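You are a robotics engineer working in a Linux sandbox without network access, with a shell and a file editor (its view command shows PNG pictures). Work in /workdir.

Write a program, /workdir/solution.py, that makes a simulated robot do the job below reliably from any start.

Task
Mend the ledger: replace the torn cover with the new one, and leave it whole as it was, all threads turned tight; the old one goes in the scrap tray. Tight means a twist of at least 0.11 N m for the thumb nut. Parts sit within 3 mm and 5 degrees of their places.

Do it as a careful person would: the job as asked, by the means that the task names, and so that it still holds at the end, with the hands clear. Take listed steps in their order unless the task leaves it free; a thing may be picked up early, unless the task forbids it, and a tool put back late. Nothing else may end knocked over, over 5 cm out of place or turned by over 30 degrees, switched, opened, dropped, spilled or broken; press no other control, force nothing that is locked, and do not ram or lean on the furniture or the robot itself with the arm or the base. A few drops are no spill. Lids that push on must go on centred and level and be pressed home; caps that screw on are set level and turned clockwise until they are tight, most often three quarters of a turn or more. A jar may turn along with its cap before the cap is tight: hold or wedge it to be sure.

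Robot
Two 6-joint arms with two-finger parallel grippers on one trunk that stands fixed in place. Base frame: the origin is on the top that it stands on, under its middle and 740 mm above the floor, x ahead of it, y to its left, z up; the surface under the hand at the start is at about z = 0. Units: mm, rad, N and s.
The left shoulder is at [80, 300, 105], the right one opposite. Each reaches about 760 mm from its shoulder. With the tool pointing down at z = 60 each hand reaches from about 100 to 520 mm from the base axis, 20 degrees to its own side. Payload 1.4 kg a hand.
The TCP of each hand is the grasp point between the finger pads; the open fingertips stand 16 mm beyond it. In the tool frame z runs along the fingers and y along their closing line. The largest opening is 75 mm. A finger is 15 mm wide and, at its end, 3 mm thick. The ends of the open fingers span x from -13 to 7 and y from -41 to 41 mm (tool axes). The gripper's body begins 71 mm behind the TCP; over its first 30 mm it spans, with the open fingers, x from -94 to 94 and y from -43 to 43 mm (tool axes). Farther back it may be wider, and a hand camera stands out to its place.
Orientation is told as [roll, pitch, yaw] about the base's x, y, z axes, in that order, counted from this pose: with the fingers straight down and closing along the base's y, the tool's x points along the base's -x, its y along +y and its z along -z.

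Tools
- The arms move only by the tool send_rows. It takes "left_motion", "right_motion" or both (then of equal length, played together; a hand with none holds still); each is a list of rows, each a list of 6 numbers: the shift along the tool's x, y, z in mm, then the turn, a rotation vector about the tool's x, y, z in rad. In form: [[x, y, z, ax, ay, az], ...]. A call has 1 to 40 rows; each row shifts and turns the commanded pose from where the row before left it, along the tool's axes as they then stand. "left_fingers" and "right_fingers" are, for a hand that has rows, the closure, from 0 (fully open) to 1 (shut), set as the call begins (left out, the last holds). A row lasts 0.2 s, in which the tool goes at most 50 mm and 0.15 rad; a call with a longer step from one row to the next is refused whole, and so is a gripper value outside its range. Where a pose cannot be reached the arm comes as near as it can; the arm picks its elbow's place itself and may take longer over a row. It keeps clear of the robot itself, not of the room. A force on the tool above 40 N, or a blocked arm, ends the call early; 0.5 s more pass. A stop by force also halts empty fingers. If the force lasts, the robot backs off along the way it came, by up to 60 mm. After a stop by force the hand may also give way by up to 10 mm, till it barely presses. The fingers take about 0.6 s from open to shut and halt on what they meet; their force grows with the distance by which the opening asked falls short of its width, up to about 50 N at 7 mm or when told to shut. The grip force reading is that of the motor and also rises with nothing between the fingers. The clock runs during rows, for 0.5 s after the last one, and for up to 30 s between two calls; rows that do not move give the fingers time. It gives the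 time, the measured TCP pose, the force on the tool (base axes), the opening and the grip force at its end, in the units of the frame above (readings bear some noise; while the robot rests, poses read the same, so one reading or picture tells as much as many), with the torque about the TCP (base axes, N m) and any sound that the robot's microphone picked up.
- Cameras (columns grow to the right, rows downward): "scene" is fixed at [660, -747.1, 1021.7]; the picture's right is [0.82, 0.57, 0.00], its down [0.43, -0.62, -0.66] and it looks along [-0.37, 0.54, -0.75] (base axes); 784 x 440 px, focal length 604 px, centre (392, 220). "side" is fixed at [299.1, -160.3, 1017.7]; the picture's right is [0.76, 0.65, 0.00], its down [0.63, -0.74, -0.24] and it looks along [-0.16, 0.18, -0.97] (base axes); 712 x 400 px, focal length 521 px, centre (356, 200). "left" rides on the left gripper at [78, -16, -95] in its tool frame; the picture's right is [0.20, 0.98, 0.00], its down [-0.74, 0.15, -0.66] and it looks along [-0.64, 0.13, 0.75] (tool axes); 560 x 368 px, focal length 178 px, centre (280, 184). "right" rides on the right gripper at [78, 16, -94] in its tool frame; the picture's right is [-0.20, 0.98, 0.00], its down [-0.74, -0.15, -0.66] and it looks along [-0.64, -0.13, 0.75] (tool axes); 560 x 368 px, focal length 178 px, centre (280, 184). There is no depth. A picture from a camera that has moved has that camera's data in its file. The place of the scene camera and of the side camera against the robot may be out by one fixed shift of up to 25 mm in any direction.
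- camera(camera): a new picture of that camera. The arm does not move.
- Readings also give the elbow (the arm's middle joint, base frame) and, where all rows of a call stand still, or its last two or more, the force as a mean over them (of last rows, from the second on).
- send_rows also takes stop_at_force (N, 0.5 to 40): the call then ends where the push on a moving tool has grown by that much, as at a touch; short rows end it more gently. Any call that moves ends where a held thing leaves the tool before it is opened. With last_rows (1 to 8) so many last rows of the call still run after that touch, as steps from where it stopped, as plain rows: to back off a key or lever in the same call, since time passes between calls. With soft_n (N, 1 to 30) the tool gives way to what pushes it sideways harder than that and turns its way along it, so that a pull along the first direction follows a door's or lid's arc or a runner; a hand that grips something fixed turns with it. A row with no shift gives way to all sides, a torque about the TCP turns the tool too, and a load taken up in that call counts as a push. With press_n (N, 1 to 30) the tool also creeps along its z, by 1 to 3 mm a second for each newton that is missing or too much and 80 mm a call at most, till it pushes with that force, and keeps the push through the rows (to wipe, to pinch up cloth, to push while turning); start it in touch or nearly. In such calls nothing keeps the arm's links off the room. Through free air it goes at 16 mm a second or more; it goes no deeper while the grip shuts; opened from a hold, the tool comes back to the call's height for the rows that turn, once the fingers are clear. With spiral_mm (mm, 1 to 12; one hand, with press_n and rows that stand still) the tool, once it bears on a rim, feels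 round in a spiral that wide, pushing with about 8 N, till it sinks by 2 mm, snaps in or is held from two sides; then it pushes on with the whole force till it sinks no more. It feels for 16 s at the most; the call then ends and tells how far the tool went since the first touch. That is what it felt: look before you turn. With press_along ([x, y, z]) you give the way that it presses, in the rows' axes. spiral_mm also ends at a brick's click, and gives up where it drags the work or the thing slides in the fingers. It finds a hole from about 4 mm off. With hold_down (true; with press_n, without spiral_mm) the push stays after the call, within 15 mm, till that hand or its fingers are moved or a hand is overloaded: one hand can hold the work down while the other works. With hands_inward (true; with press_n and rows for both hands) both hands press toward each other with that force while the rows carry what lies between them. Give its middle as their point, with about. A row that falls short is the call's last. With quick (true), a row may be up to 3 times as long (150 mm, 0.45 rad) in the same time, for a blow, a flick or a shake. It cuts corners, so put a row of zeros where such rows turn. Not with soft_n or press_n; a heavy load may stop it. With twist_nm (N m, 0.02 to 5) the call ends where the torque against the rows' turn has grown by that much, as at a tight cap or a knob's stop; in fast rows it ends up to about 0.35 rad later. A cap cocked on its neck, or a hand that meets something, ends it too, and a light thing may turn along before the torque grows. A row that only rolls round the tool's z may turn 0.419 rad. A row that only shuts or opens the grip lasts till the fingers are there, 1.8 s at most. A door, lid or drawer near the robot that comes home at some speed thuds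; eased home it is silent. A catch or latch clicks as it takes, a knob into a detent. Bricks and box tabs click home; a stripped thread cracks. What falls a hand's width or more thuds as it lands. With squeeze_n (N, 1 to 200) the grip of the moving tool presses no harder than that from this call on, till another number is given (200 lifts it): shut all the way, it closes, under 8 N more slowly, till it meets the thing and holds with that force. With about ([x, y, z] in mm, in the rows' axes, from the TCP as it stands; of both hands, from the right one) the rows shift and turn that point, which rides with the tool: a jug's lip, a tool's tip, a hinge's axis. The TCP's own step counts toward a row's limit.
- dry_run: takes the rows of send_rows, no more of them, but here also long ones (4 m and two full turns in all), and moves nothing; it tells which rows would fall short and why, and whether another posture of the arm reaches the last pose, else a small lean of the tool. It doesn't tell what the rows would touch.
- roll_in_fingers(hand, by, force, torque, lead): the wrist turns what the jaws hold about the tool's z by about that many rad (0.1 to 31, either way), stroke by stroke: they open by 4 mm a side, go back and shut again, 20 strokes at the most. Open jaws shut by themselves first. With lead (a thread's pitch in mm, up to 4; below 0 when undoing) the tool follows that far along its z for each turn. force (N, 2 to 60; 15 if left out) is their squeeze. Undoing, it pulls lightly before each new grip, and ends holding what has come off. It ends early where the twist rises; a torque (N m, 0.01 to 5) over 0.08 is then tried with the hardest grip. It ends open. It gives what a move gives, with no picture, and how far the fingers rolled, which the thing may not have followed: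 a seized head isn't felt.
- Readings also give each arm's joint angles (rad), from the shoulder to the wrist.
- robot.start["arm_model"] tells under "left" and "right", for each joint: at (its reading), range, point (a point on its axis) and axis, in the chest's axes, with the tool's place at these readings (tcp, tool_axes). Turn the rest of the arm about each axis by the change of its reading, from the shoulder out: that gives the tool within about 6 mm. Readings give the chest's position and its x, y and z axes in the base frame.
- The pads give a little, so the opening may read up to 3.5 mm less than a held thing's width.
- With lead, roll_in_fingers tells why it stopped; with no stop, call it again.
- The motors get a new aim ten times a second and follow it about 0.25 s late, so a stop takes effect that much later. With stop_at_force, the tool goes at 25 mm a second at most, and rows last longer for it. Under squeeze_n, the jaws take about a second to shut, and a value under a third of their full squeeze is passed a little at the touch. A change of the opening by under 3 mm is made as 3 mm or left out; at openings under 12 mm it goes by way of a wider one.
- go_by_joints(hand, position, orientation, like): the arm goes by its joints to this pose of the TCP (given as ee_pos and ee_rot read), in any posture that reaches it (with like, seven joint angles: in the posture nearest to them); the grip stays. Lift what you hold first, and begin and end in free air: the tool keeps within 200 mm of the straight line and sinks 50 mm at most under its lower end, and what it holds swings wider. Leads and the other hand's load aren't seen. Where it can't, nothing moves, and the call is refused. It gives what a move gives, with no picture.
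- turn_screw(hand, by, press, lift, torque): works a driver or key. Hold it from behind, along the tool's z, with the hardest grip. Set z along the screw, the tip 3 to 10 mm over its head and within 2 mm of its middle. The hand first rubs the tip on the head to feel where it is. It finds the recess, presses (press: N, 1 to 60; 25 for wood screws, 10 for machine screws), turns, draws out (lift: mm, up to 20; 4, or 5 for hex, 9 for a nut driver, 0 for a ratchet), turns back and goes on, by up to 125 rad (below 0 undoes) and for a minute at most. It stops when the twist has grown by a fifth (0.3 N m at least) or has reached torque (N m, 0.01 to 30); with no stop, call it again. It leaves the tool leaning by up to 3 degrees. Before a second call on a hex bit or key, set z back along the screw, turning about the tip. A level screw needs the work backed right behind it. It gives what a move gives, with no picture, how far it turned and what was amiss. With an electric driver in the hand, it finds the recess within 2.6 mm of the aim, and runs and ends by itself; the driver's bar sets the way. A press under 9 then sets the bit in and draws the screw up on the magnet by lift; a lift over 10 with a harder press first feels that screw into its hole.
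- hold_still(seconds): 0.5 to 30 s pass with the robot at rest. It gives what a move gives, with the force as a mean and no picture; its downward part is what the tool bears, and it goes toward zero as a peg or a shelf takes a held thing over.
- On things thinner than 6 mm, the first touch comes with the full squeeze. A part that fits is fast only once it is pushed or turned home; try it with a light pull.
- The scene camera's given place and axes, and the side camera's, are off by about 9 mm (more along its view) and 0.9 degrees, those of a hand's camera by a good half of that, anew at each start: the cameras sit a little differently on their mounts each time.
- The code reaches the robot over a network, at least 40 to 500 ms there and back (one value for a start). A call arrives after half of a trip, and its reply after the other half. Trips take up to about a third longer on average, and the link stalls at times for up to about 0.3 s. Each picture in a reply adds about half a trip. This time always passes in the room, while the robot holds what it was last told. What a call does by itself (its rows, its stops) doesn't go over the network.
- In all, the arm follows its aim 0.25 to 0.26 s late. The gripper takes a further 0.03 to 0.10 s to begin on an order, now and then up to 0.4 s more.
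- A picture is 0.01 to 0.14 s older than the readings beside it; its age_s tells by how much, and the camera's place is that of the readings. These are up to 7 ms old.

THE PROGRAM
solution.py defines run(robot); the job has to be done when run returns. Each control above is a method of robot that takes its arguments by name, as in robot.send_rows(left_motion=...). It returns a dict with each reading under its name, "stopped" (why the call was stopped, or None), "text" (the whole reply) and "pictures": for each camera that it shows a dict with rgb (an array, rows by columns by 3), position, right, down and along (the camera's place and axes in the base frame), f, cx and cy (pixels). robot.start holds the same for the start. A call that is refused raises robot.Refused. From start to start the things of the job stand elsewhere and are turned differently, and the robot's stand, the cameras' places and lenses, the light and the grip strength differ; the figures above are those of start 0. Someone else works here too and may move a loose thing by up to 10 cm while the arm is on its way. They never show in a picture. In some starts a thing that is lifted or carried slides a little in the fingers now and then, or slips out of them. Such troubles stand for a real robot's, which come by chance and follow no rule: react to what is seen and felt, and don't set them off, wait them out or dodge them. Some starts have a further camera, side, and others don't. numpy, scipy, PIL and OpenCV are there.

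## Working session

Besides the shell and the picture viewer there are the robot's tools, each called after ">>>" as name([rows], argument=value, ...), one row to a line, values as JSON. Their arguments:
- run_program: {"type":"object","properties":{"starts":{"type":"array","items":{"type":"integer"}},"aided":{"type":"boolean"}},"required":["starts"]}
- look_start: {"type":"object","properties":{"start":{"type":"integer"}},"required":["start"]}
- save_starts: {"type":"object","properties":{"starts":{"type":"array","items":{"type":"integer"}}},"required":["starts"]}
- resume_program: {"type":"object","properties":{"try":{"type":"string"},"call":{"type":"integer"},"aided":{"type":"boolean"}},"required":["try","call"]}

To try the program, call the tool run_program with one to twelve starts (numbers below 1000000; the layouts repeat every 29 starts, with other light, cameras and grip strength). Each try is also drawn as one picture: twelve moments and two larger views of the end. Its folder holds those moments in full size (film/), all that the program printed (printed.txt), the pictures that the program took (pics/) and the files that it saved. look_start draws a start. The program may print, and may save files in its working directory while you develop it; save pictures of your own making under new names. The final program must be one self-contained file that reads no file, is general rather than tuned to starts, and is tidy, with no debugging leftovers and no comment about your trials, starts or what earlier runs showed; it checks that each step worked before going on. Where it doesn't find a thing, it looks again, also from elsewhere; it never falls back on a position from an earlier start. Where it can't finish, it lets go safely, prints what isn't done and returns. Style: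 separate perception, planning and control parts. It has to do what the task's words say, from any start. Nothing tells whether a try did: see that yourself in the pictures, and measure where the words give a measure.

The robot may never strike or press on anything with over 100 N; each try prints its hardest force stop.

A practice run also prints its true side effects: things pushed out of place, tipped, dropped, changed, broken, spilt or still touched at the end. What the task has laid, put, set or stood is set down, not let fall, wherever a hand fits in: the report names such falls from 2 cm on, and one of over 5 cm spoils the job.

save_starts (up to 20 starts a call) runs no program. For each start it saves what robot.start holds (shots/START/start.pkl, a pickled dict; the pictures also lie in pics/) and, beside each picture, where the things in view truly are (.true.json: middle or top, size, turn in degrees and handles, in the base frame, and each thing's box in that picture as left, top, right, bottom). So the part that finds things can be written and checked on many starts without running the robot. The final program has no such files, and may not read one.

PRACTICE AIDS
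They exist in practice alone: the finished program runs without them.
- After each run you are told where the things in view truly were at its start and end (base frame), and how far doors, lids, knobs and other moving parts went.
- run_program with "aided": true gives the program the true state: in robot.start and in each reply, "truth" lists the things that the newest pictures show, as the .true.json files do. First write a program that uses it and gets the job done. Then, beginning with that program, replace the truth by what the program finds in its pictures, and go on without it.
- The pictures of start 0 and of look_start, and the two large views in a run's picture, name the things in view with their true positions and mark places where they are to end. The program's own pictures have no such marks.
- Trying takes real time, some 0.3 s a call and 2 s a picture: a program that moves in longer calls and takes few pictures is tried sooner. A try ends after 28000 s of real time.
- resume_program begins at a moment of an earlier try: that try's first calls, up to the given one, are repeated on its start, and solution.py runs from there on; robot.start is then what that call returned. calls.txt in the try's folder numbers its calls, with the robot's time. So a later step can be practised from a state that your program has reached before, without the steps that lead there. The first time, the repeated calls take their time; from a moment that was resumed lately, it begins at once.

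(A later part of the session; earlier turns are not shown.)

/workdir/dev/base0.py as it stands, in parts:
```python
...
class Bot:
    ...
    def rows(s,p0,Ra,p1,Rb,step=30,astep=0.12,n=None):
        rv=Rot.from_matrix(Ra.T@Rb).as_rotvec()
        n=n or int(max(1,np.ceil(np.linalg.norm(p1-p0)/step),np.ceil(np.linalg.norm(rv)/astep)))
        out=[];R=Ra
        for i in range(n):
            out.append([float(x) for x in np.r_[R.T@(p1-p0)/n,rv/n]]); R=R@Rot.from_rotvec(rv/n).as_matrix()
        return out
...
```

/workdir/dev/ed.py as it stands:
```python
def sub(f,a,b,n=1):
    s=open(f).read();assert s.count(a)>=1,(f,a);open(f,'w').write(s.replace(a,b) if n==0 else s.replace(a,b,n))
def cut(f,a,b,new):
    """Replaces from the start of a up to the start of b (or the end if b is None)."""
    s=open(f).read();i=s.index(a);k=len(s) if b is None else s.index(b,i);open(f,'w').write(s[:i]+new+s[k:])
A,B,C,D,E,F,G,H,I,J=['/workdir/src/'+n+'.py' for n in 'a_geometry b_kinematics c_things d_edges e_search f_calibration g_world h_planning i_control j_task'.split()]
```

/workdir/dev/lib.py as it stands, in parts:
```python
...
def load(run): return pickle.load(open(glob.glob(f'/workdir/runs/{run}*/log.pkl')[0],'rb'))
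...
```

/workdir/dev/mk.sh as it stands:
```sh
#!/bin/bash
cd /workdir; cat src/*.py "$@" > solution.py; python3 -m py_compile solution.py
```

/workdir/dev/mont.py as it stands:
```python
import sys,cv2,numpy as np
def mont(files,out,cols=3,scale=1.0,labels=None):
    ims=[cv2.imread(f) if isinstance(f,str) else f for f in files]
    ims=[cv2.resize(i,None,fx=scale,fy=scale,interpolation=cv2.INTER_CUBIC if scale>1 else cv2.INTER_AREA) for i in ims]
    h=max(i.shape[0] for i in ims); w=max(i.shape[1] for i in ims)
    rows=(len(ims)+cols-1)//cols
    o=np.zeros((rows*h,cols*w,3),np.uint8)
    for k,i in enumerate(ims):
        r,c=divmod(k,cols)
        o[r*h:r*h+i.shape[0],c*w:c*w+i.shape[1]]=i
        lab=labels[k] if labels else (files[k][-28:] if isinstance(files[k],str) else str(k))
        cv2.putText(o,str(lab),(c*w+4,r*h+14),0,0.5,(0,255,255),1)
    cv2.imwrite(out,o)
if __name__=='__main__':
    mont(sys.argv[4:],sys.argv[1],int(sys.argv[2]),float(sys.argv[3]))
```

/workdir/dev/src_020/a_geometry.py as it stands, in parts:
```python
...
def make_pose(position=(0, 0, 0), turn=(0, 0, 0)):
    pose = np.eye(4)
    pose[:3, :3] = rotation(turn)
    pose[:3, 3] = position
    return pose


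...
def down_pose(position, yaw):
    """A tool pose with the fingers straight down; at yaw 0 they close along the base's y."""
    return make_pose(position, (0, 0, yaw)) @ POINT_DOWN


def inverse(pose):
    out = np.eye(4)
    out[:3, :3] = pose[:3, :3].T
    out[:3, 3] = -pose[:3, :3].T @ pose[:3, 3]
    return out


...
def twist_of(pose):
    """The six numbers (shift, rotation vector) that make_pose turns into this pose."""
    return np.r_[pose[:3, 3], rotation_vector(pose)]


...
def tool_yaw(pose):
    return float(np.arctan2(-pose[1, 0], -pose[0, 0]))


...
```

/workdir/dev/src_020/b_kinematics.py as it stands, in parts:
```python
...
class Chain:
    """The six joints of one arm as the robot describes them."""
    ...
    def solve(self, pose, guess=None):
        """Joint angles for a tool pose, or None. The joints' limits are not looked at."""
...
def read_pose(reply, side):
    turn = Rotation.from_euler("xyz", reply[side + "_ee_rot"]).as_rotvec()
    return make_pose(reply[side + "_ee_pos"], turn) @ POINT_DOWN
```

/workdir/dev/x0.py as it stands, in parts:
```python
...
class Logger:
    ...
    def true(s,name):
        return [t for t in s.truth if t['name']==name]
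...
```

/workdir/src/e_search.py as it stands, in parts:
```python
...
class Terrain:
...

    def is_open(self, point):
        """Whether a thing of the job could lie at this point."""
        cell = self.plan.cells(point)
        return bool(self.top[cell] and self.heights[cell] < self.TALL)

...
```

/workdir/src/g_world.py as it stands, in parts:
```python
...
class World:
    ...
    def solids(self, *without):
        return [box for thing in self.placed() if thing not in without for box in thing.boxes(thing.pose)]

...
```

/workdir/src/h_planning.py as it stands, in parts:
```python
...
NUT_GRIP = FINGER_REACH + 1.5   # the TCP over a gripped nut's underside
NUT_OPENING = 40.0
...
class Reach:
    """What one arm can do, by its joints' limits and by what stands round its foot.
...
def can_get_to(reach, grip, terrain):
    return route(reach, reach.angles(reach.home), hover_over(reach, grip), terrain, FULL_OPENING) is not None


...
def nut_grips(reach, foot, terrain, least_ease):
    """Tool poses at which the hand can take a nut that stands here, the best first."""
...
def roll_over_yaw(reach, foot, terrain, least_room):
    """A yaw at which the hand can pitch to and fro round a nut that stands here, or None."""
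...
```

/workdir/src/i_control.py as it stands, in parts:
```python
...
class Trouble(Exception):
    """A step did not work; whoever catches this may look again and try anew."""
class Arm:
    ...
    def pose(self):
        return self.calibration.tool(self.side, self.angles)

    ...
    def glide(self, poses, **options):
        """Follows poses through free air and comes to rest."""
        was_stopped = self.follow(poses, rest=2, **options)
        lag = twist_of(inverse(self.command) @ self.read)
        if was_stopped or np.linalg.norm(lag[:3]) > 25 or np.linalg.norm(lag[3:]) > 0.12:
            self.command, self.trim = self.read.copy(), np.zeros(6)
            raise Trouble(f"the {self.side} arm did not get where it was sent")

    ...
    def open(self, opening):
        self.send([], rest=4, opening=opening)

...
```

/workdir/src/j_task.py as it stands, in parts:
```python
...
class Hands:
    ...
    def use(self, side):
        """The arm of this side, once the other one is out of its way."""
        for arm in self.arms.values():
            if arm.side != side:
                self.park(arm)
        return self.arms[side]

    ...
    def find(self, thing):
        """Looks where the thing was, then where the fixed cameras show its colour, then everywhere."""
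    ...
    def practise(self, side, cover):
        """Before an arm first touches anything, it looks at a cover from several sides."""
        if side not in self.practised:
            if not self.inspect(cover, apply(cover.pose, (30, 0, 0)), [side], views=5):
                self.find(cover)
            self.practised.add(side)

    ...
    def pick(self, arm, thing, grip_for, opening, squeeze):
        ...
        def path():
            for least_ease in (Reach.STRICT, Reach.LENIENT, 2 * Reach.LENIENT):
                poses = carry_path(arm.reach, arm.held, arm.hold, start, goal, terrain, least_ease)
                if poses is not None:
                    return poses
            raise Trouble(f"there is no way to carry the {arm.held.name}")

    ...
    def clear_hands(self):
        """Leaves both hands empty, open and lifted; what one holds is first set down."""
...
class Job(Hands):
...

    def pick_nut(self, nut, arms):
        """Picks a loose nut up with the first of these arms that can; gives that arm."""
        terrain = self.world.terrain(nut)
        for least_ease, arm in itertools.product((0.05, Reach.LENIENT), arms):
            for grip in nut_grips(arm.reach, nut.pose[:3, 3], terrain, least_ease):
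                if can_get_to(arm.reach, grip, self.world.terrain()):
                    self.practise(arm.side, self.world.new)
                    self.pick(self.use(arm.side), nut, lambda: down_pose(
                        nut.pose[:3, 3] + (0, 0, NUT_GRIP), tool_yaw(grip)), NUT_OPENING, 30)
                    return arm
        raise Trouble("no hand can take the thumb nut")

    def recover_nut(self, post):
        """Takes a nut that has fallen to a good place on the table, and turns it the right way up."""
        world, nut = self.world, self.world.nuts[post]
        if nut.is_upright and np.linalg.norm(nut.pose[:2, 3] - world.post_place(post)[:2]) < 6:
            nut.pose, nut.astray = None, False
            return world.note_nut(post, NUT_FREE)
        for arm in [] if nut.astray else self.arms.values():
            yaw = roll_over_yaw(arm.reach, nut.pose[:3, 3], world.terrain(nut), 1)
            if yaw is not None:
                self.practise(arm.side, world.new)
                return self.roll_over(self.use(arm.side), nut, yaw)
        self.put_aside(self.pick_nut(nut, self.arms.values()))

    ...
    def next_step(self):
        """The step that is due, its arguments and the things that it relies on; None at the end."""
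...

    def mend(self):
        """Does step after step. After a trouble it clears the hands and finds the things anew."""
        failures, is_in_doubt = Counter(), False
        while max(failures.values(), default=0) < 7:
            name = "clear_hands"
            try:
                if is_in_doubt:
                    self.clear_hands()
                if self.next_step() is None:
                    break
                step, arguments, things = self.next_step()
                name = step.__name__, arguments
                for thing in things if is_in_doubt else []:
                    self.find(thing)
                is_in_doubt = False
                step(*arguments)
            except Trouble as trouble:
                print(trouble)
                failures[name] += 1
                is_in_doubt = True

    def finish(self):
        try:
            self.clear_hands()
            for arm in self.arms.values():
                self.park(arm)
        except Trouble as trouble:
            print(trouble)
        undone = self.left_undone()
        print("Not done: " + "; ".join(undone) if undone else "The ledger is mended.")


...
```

```bash
cd /workdir/dev; cat > q9.py <<'E'
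from lib import *
for run in sys.argv[1:]:
    L=load(run);ch={h:Chain(L[0][2],h) for h in('left','right')}
    cmd={h:read_pose(L[0][2],h) for h in ch};rows=[]
    for i,(n,k,r) in enumerate(L):
        if n=='go_by_joints': cmd[k['hand']]=read_pose(r,k['hand'])
        if n!='send_rows': continue
        for h in ch:
            if h+'_motion' in k:
                for row in k[h+'_motion']: cmd[h]=cmd[h]@make_pose(row[:3],row[3:])
                if r['stopped']: cmd[h]=read_pose(r,h);continue
                q=np.array(r[h+'_joint angles'])[Chain.JOINTS];qc=ch[h].solve(cmd[h],q)
                e=twist_of(inverse(cmd[h])@read_pose(r,h))
                if qc is not None and abs(qc[3]-q[3])>0.04 and q[3]>1.3: rows.append((i,h,qc.round(3),(qc-q).round(3),e[:3].round(1),r[h+'_ee_pos'],r[h+'_contact_force'],r[h+'_moment']))
    print(run,len(rows))
    for x in rows[:8]: print('  ',*x)
E
python3 q9.py 023_start{1,6,9} 026_start6
```

```text
023_start1 0
023_start6 4
   147 left [0.46 0.89 0.7  1.51 1.56 0.57] [ 0.    0.01 -0.02  0.06 -0.   -0.  ] [-9.  -5.1  0.9] [456.8, 78.1, 84.1] [-2.6, 0.8, -1.1] [-0.1, -0.12, -0.01]
   358 left [0.51 0.93 0.65 1.51 1.56 0.02] [-0.   -0.01  0.    0.07 -0.    0.  ] [-17.   -1.8   6. ] [462.7, 72.3, 71.4] [-0.8, 0.6, -1.9] [-0.1, -0.2, -0.01]
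   362 left [0.51 0.94 0.64 1.52 1.57 0.02] [ 0.    0.02 -0.04  0.08  0.    0.  ] [-13.6  -0.3   1.5] [458.1, 74.4, 75.5] [-2.5, 1.9, -2.7] [-0.09, -0.21, -0.04]
   363 left [0.51 0.94 0.61 1.49 1.57 0.02] [-0.   -0.    0.01  0.06 -0.    0.  ] [-17.   -0.5   0.4] [471.4, 66.6, 84.4] [4.3, -1.0, 0.9] [-0.09, -0.18, -0.01]
023_start9 0
026_start6 13
   2 left [0.51 0.93 0.67 1.5  1.57 0.02] [ 0.   -0.    0.01  0.05 -0.   -0.01] [-15.4   0.4   0.4] [462.2, 74.1, 75.6] [5.7, -3.1, 1.1] [-0.09, -0.14, -0.03]
   24 left [0.51 0.93 0.66 1.5  1.57 0.02] [ 0.    0.02 -0.02  0.05 -0.   -0.  ] [-10.9   1.5  -1.6] [458.4, 77.3, 76.5] [-1.0, -0.1, -1.7] [-0.11, -0.14, 0.04]
   51 left [0.51 0.94 0.62 1.54 1.56 0.02] [ 0.    0.01 -0.02  0.1  -0.   -0.01] [-19.9  -0.    1.7] [465.2, 72.3, 83.0] [-2.6, 2.6, -2.0] [-0.16, -0.26, 0.05]
   72 left [0.51 0.94 0.64 1.5  1.57 0.02] [ 0.01  0.01 -0.01  0.06 -0.   -0.01] [-13.4   1.6   0.4] [463.8, 74.8, 77.9] [-1.3, 0.4, -1.6] [-0.09, -0.21, 0.05]
   89 left [0.45 0.88 0.7  1.51 1.57 0.58] [-0.    0.03 -0.04  0.05  0.   -0.  ] [-4.3 -3.4 -2.1] [454.5, 80.4, 89.9] [-0.9, 0.4, -0.6] [-0.05, -0.11, -0.04]
   92 left [0.51 0.93 0.66 1.5  1.57 0.02] [ 0.    0.    0.01  0.06 -0.   -0.01] [-16.7   0.4  -1.4] [464.1, 75.5, 77.8] [-0.5, 0.5, -0.8] [-0.08, -0.2, 0.02]
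   121 left [0.52 0.9  0.69 1.5  1.57 0.02] [ 0.    0.01 -0.01  0.04  0.    0.  ] [-9.1 -0.1 -1.2] [450.1, 74.8, 84.9] [-3.2, 1.9, -0.3] [-0.06, -0.11, 0.0]
   126 left [0.52 0.93 0.63 1.53 1.57 0.03] [ 0.01  0.01 -0.01  0.09  0.   -0.01] [-20.6   1.6   1.9] [464.0, 70.2, 82.2] [0.9, 0.0, -0.1] [-0.18, -0.25, -0.01]
```

```bash
cd /workdir/dev; cat > q10.py <<'E'
from lib import *
for run in sys.argv[1:]:
    L=load(run);ch={h:Chain(L[0][2],h) for h in('left','right')}
    cmd={h:read_pose(L[0][2],h) for h in ch};rows=[]
    for i,(n,k,r) in enumerate(L):
        if n=='go_by_joints': cmd[k['hand']]=read_pose(r,k['hand'])
        if n!='send_rows': continue
        for h in ['left']:
            if h+'_motion' in k:
                for row in k[h+'_motion']: cmd[h]=cmd[h]@make_pose(row[:3],row[3:])
                if r['stopped']: cmd[h]=read_pose(r,h);continue
                q=np.array(r[h+'_joint angles'])[Chain.JOINTS];qc=ch[h].solve(cmd[h],q)
                if qc is not None and qc[3]>1.44: print(i,h,qc.round(3),'q3 %.3f'%q[3],(qc-q).round(3),r[h+'_ee_pos'],r[h+'_moment'], r['text'][-0:0])
E
python3 q10.py 023_start6 | head -60
```

```text
1 left [-0.    0.29  1.36  1.49  1.57 -0.  ] q3 1.499 [-0.   -0.01  0.02 -0.01  0.    0.  ] [362.0, 299.6, 157.4] [-0.01, -0.02, -0.01] 
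3 left [ 0.6   0.29  1.36  1.49  1.57 -0.  ] q3 1.494 [ 0.01  0.   -0.01 -0.    0.01 -0.  ] [306.4, 132.4, 157.9] [0.0, -0.02, 0.03] 
5 left [ 1.    0.25  1.42  1.48  1.57 -0.  ] q3 1.482 [ 0.01 -0.   -0.    0.    0.   -0.  ] [217.7, 57.8, 156.6] [-0.02, -0.02, -0.01] 
7 left [0.9  0.06 1.64 1.45 1.57 1.15] q3 1.456 [-0.   -0.01  0.01 -0.   -0.    0.01] [194.4, 66.1, 157.8] [0.0, 0.0, 0.01] 
9 left [ 0.3  -0.14  1.82  1.46  1.57 -0.  ] q3 1.464 [-0.   -0.01  0.   -0.   -0.   -0.01] [240.2, 243.2, 157.9] [-0.01, 0.01, 0.04] 
11 left [-0.25  0.01  1.66  1.47  1.57 -0.  ] q3 1.459 [-0.    0.01 -0.01  0.01 -0.    0.01] [281.2, 356.9, 161.3] [0.01, -0.01, 0.02] 
147 left [0.46 0.89 0.7  1.51 1.56 0.57] q3 1.452 [ 0.    0.01 -0.02  0.06 -0.   -0.  ] [456.8, 78.1, 84.1] [-0.1, -0.12, -0.01] 
177 left [-0.25  0.02  1.66  1.47  1.57 -0.  ] q3 1.464 [-0.01 -0.   -0.    0.   -0.   -0.  ] [283.2, 355.8, 161.4] [0.01, -0.01, -0.01] 
215 left [1.08 0.86 0.75 1.48 1.56 1.42] q3 1.475 [-0.01  0.   -0.01  0.   -0.    0.  ] [238.6, -140.4, 86.8] [0.03, 0.03, 0.01] 
358 left [0.51 0.93 0.65 1.51 1.56 0.02] q3 1.440 [-0.   -0.01  0.    0.07 -0.    0.  ] [462.7, 72.3, 71.4] [-0.1, -0.2, -0.01] 
362 left [0.51 0.94 0.64 1.52 1.57 0.02] q3 1.445 [ 0.    0.02 -0.04  0.08  0.    0.  ] [458.1, 74.4, 75.5] [-0.09, -0.21, -0.04] 
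363 left [0.51 0.94 0.61 1.49 1.57 0.02] q3 1.431 [-0.   -0.    0.01  0.06 -0.    0.  ] [471.4, 66.6, 84.4] [-0.09, -0.18, -0.01] 
366 left [0.71 0.54 1.09 1.46 1.56 0.02] q3 1.450 [-0.    0.01 -0.01  0.01 -0.    0.  ] [341.1, 56.4, 136.5] [0.0, -0.04, -0.04] 
368 left [0.71 0.82 0.83 1.44 1.56 0.02] q3 1.442 [-0.    0.    0.01 -0.   -0.   -0.  ] [385.4, 17.1, 86.0] [0.01, -0.03, -0.04] 
456 left [0.48 0.54 1.08 1.46 1.56 0.02] q3 1.457 [ 0.    0.01 -0.01  0.01  0.    0.  ] [388.2, 125.1, 136.0] [0.0, -0.05, -0.05] 
539 left [0.49 0.56 1.06 1.48 1.56 0.02] q3 1.470 [-0.    0.    0.    0.01  0.    0.  ] [391.5, 120.9, 135.8] [0.04, 0.05, -0.03] 
626 left [0.49 0.55 1.07 1.47 1.56 0.02] q3 1.471 [-0.   -0.    0.01 -0.01 -0.   -0.  ] [390.6, 121.7, 137.0] [0.0, -0.04, 0.01] 
721 left [0.48 0.56 1.05 1.48 1.56 0.02] q3 1.470 [-0.    0.01 -0.    0.01 -0.    0.  ] [391.1, 121.9, 136.6] [-0.02, -0.03, -0.01] 
814 left [0.49 0.55 1.07 1.47 1.56 0.02] q3 1.470 [-0.   -0.    0.01 -0.   -0.    0.  ] [391.6, 121.3, 135.8] [-0.04, -0.06, -0.04] 
896 left [-0.25  0.02  1.66  1.47  1.57 -0.  ] q3 1.466 [-0.01 -0.    0.    0.   -0.   -0.  ] [283.4, 355.0, 162.1] [-0.01, -0.01, 0.0] 
```

```bash
cd /workdir; ls runs/026_start6 runs/026_start6/film; sed -n 1,12p runs/026_start6/trace.txt; python3 -c "
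import json
for t in json.load(open('shots/6/pics/000_scene.true.json'))['things']: print(t['name'],t['centre'],t.get('size'),t['foot_top_z'])"
```

```text
runs/026_start6:
calls.txt
film
film.png
fits.pkl
log.pkl
pics
printed.txt
snap.pkl
solution.py
table.npy
trace.txt

runs/026_start6/film:
00_0s.png
01_26s.png
02_56s.png
03_87s.png
04_133s.png
05_196s.png
06_264s.png
07_340s.png
08_428s.png
09_527s.png
10_652s.png
11_773s.png
  0 STEP recover_nut at call 148
  0 == recover_nut t=0 1
  0 == pick_nut t=0 thumb nut
  0 == close_in t=0 left thumb nut
  0   reset [-8.2 -5.9 1.1 | 1.5 -2.3 0.0]
  2   send l {'opening': 40.0} (451.9 84.1 74.1 y-28.5 t3.2) lag [-16.2 -0.1 2.1 | 0.1 -3.8 -0.3] F [-1.21  1.07 -1.04] M [-0.09 -0.14 -0.03] w 38.6 
  3   send l {} (439.6 91.2 42.9 y-28.7 t0.7) lag [-0.0 0.9 0.6 | -0.0 0.6 -0.1] F [ 1.61 -0.99  0.14] M [0.02 0.03 0.02] w 38.6 
  4 sight l thumb nut True HOLE (440.3 88.7 0.0 y5.2 t0.0) 22/1.00 
  5   send l {} (440.0 90.9 23.3 y-28.7 t0.7) lag [0.8 1.4 1.5 | -0.0 0.6 -0.1] F [ 2.23 -1.09  0.58] M [0.   0.05 0.02] w 38.6 
  6 sight l thumb nut True HOLE (439.7 89.1 0.0 y5.2 t0.0) 23/1.00 
  7   send l {} (440.3 89.2 21.3 y-29.0 t0.1) lag [0.3 1.1 1.4 | -0.0 0.6 -0.1] F [ 3.  -1.3 -0.1] M [ 0.01  0.02 -0.03] w 38.6 
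  7   settled [-0.4 0.3 -0.3 | 0.0 0.1 -0.0]
post-bound ledger [224.0, 65.0, 23.0] [165.0, 225.0, 46.0] [0.0, 46.0]
new cover [287.0, -247.0, 6.0] [165.0, 225.0, 12.0] [0.0, 12.0]
thumb nut [282.0, 145.0, 46.0] [24.0, 24.0, 14.0] [39.0, 52.0]
thumb nut [144.0, 123.0, 46.0] [24.0, 24.0, 14.0] [39.0, 52.0]
torn cover [224.0, 65.0, 33.0] [165.0, 225.0, 12.0] [27.0, 39.0]Traceback (most recent call last):
  File "<string>", line 3, in <module>
    for t in json.load(open('shots/6/pics/000_scene.true.json'))['things']: print(t['name'],t['centre'],t.get('size'),t['foot_top_z'])
                                                                                            ~^^^^^^^^^^
KeyError: 'centre'
```

View /workdir/shots/6/pics/000_scene.png

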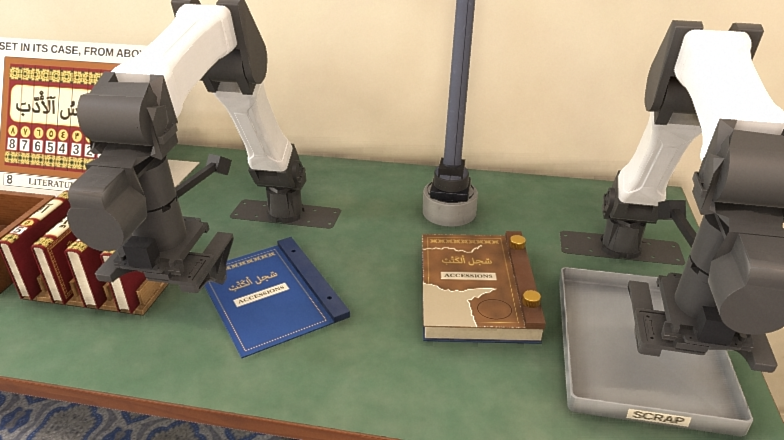

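```bash
cd /workdir/dev; cat > q10.py <<'E'
from lib import *
import os
for d in sorted(glob.glob('/workdir/runs/02[03]_start*')):
    run=os.path.basename(d)
    L=pickle.load(open(d+'/log.pkl','rb'));ch={h:Chain(L[0][2],h) for h in('left','right')}
    cmd={h:read_pose(L[0][2],h) for h in ch};rows=[]
    for i,(n,k,r) in enumerate(L):
        if n=='go_by_joints': cmd[k['hand']]=read_pose(r,k['hand'])
        if n!='send_rows': continue
        for h in ch:
            if h+'_motion' in k:
                for row in k[h+'_motion']: cmd[h]=cmd[h]@make_pose(row[:3],row[3:])
                if r['stopped']: cmd[h]=read_pose(r,h);continue
                q=np.array(r[h+'_joint angles'])[Chain.JOINTS];qc=ch[h].solve(cmd[h],q)
                if qc is not None and qc[3]>1.44 and (qc[2]<0.85 or qc[3]-q[3]>.03): rows.append('%s%d e%.2f c%.2f q%.2f r%.1f'%(h[0],i,qc[2],qc[3],q[3],q[5]))
    print(run,' | '.join(rows[:7]))
E
python3 q10.py
```

```text
020_start0 
020_start1 
020_start10 l164 e0.76 c1.52 q1.51 r1.2
020_start18 
020_start2 
020_start26 l139 e0.85 c1.44 q1.45 r0.0 | l202 e0.78 c1.46 q1.45 r-1.8 | l206 e0.78 c1.47 q1.45 r-1.8
020_start27 l187 e0.85 c1.47 q1.41 r0.5 | l189 e1.52 c1.66 q1.53 r0.3 | l190 e1.52 c1.66 q1.53 r0.3 | l191 e1.08 c1.81 q1.48 r-0.0 | l200 e0.98 c1.86 q1.53 r0.1 | l201 e0.98 c1.86 q1.53 r0.1 | l202 e0.78 c1.92 q1.47 r-0.0
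020_start3 
020_start5 l282 e0.74 c1.50 q1.50 r0.0
020_start6 l194 e0.80 c1.45 q1.45 r1.6
020_start7 
020_start8 
023_start0 l329 e0.76 c1.52 q1.52 r0.6 | l330 e0.84 c1.46 q1.46 r0.6 | l337 e0.68 c1.53 q1.54 r0.6 | l339 e0.73 c1.53 q1.53 r0.6 | l340 e0.73 c1.53 q1.54 r0.6
023_start1 
023_start11 l308 e0.80 c1.52 q1.51 r1.2
023_start12 
023_start18 
023_start2 
023_start26 l204 e0.75 c1.48 q1.45 r-1.8
023_start27 
023_start6 l147 e0.70 c1.51 q1.45 r0.6 | l215 e0.75 c1.48 q1.48 r1.4 | l358 e0.65 c1.51 q1.44 r0.0 | l362 e0.64 c1.52 q1.45 r0.0 | l363 e0.61 c1.49 q1.43 r0.0 | l368 e0.83 c1.44 q1.44 r0.0
023_start7 l301 e0.71 c1.52 q1.52 r0.8
023_start8 
023_start9 l1 e1.36 c1.49 q1.46 r0.0
```

```bash
cd /workdir; python3 - <<'E'
import sys;sys.path.insert(0,'dev')
from ed import *
sub(E,'''    def is_open(self, point):''','''    def tight(self):
        """The same terrain without the safety margins round its solids."""
        terrain = copy.copy(self)
        terrain.padded = self.heights
        return terrain

    def is_open(self, point):''')
sub(I,"np.linalg.norm(lag[:3]) > 25 or np.linalg.norm(lag[3:]) > 0.12","np.linalg.norm(lag[:3]) > 32 or np.linalg.norm(lag[3:]) > 0.17")
sub(J,"roll_over_yaw(arm.reach, nut.pose[:3, 3], world.terrain(nut), 1)","roll_over_yaw(arm.reach, nut.pose[:3, 3], world.terrain(nut).tight(), 3)")
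cut(J,"    def pick_nut(self","    def recover_nut",'''    def pick_nut(self, nut, arms):
        """Picks a loose nut up with the first of these arms that can; gives that arm."""
        terrain = self.world.terrain(nut)
        for ground, least_ease, arm in itertools.product((terrain, terrain.tight()), (0.05, Reach.LENIENT), arms):
            for grip in nut_grips(arm.reach, nut.pose[:3, 3], ground, least_ease):
                if can_get_to(arm.reach, grip, self.world.terrain()):
                    self.practise(arm.side, self.world.new)
                    self.pick(self.use(arm.side), nut, lambda: down_pose(
                        nut.pose[:3, 3] + (0, 0, NUT_GRIP), tool_yaw(grip)), NUT_OPENING, 30)
                    return arm
        raise Trouble("no hand can take the thumb nut")

''')
cut(J,"    def mend(self","    def finish",'''    def mend(self):
        """Does step after step. After a trouble it clears the hands and finds the things anew."""
        attempts, is_in_doubt = Counter(), False
        while max(attempts.values(), default=0) < 9:
            name = "clear_hands"
            try:
                if is_in_doubt:
                    self.clear_hands()
                if self.next_step() is None:
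                    break
                step, arguments, things = self.next_step()
                name = step.__name__, arguments
                for thing in things if is_in_doubt else []:
                    self.find(thing)
                is_in_doubt = False
                step(*arguments)
            except Trouble as trouble:
                print(trouble)
                is_in_doubt = True
            attempts[name] += 1

''')
E
cd dev; time python3 plan_all.py
```

```text
 0 f485 l4.0 (160,130 r60) l4.0 (200,160 r35) L | R(260,-165 r45) L | ok ok views [5, 5]
 1 f480 l4.0 (110,130 r60) l4.0 (310,90 r55) L | R | ok ok views [5, 5]
 2 f510 l4.0 (200,250 r45) l4.0 (450,200 r60) L | R(245,-135 r51) L | ok ok views [5, 5]
 3 f455 l4.0 (120,80 r59) l4.0 (380,100 r40) L | R | ok ok views [5, 5]
 4 f445 l4.0 (120,80 r65) l4.0 (130,10 r57) L | R(245,-180 r25) L | ok ok views [5, 5]
 5 f520 l4.0 (110,80 r65) l4.0 (360,40 r55) L | R | ok ok views [5, 5]
 6 f520 l4.0 (140,180 r38) l4.0 (390,130 r60) L | R(275,-180 r45) L | ok ok views [5, 5]
 7 f495 l4.0 (180,130 r60) l4.0 (310,160 r35) L | R(185,-135 r28) L | ok ok views [5, 5]
 8 f520 l3.6 (110,140 r62) l4.0 (380,70 r60) L | R | ok ok views [5, 5]
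 9 f440 l4.0 (140,80 r62) l4.0 (380,100 r45) L | R | ok ok views [5, 5]
10 f470 l4.0 (150,200 r40) l4.0 (370,170 r63) L | L | ok ok views [5, 5]
11 f510 l4.0 (110,150 r52) l4.0 (390,130 r65) L | R(275,-195 r59) L | ok ok views [5, 5]
12 f495 l4.0 (320,140 r55) l4.0 (390,100 r63) L | R | ok ok views [5, 5]
13 f455 l4.0 (100,50 r60) l4.0 (360,90 r55) L | R | ok ok views [5, 5]
14 f510 l4.0 (380,130 r60) l4.0 (450,140 r55) L | R | ok ok views [5, 5]
15 f475 l4.0 (160,130 r60) l4.0 (280,160 r35) L | R(245,-180 r38) L | ok ok views [5, 5]
16 f505 l4.0 (120,100 r63) l4.0 (230,140 r55) L | R | ok ok views [5, 5]
17 f515 l4.0 (110,100 r65) l4.0 (390,30 r65) L | R | ok ok views [5, 5]
18 f460 l4.0 (260,210 r35) l4.0 (400,180 r60) L | L | ok ok views [5, 5]
19 f510 l4.0 (180,130 r62) l4.0 (420,160 r30) L | R(245,-180 r38) L | ok ok views [5, 5]
20 f500 l4.0 (200,140 r55) l4.0 (350,140 r50) L | R | ok ok views [5, 5]
21 f520 l4.0 (200,250 r40) l4.0 (470,220 r50) L | R(200,-105 r50) L | ok ok views [5, 5]
22 f480 l4.0 (90,90 r57) l4.0 (420,90 r60) L | R | ok ok views [5, 5]
23 f475 l4.0 (220,110 r35) l4.0 (360,80 r61) L | R | ok ok views [5, 5]
24 f505 l4.0 (110,100 r59) l4.0 (420,30 r65) L | R | ok ok views [5, 5]
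25 f480 l4.0 (110,110 r58) l4.0 (420,40 r55) L | R | ok ok views [5, 5]
26 f520 l4.0 (220,130 r62) l4.0 (330,150 r45) L | R(245,-210 r25) L | ok ok views [5, 5]
27 f515 l4.0 (100,10 r60) l4.0 (170,40 r55) L | R | ok ok views [5, 5]
28 f490 l4.0 (90,130 r50) l4.0 (430,120 r60) L | R | ok ok views [5, 5]
real	0m46.191s
user	1m30.452s
sys	0m0.305s
```

```bash
cd /workdir; dev/mk.sh dev/debug.py
```

```text
(no output)
```

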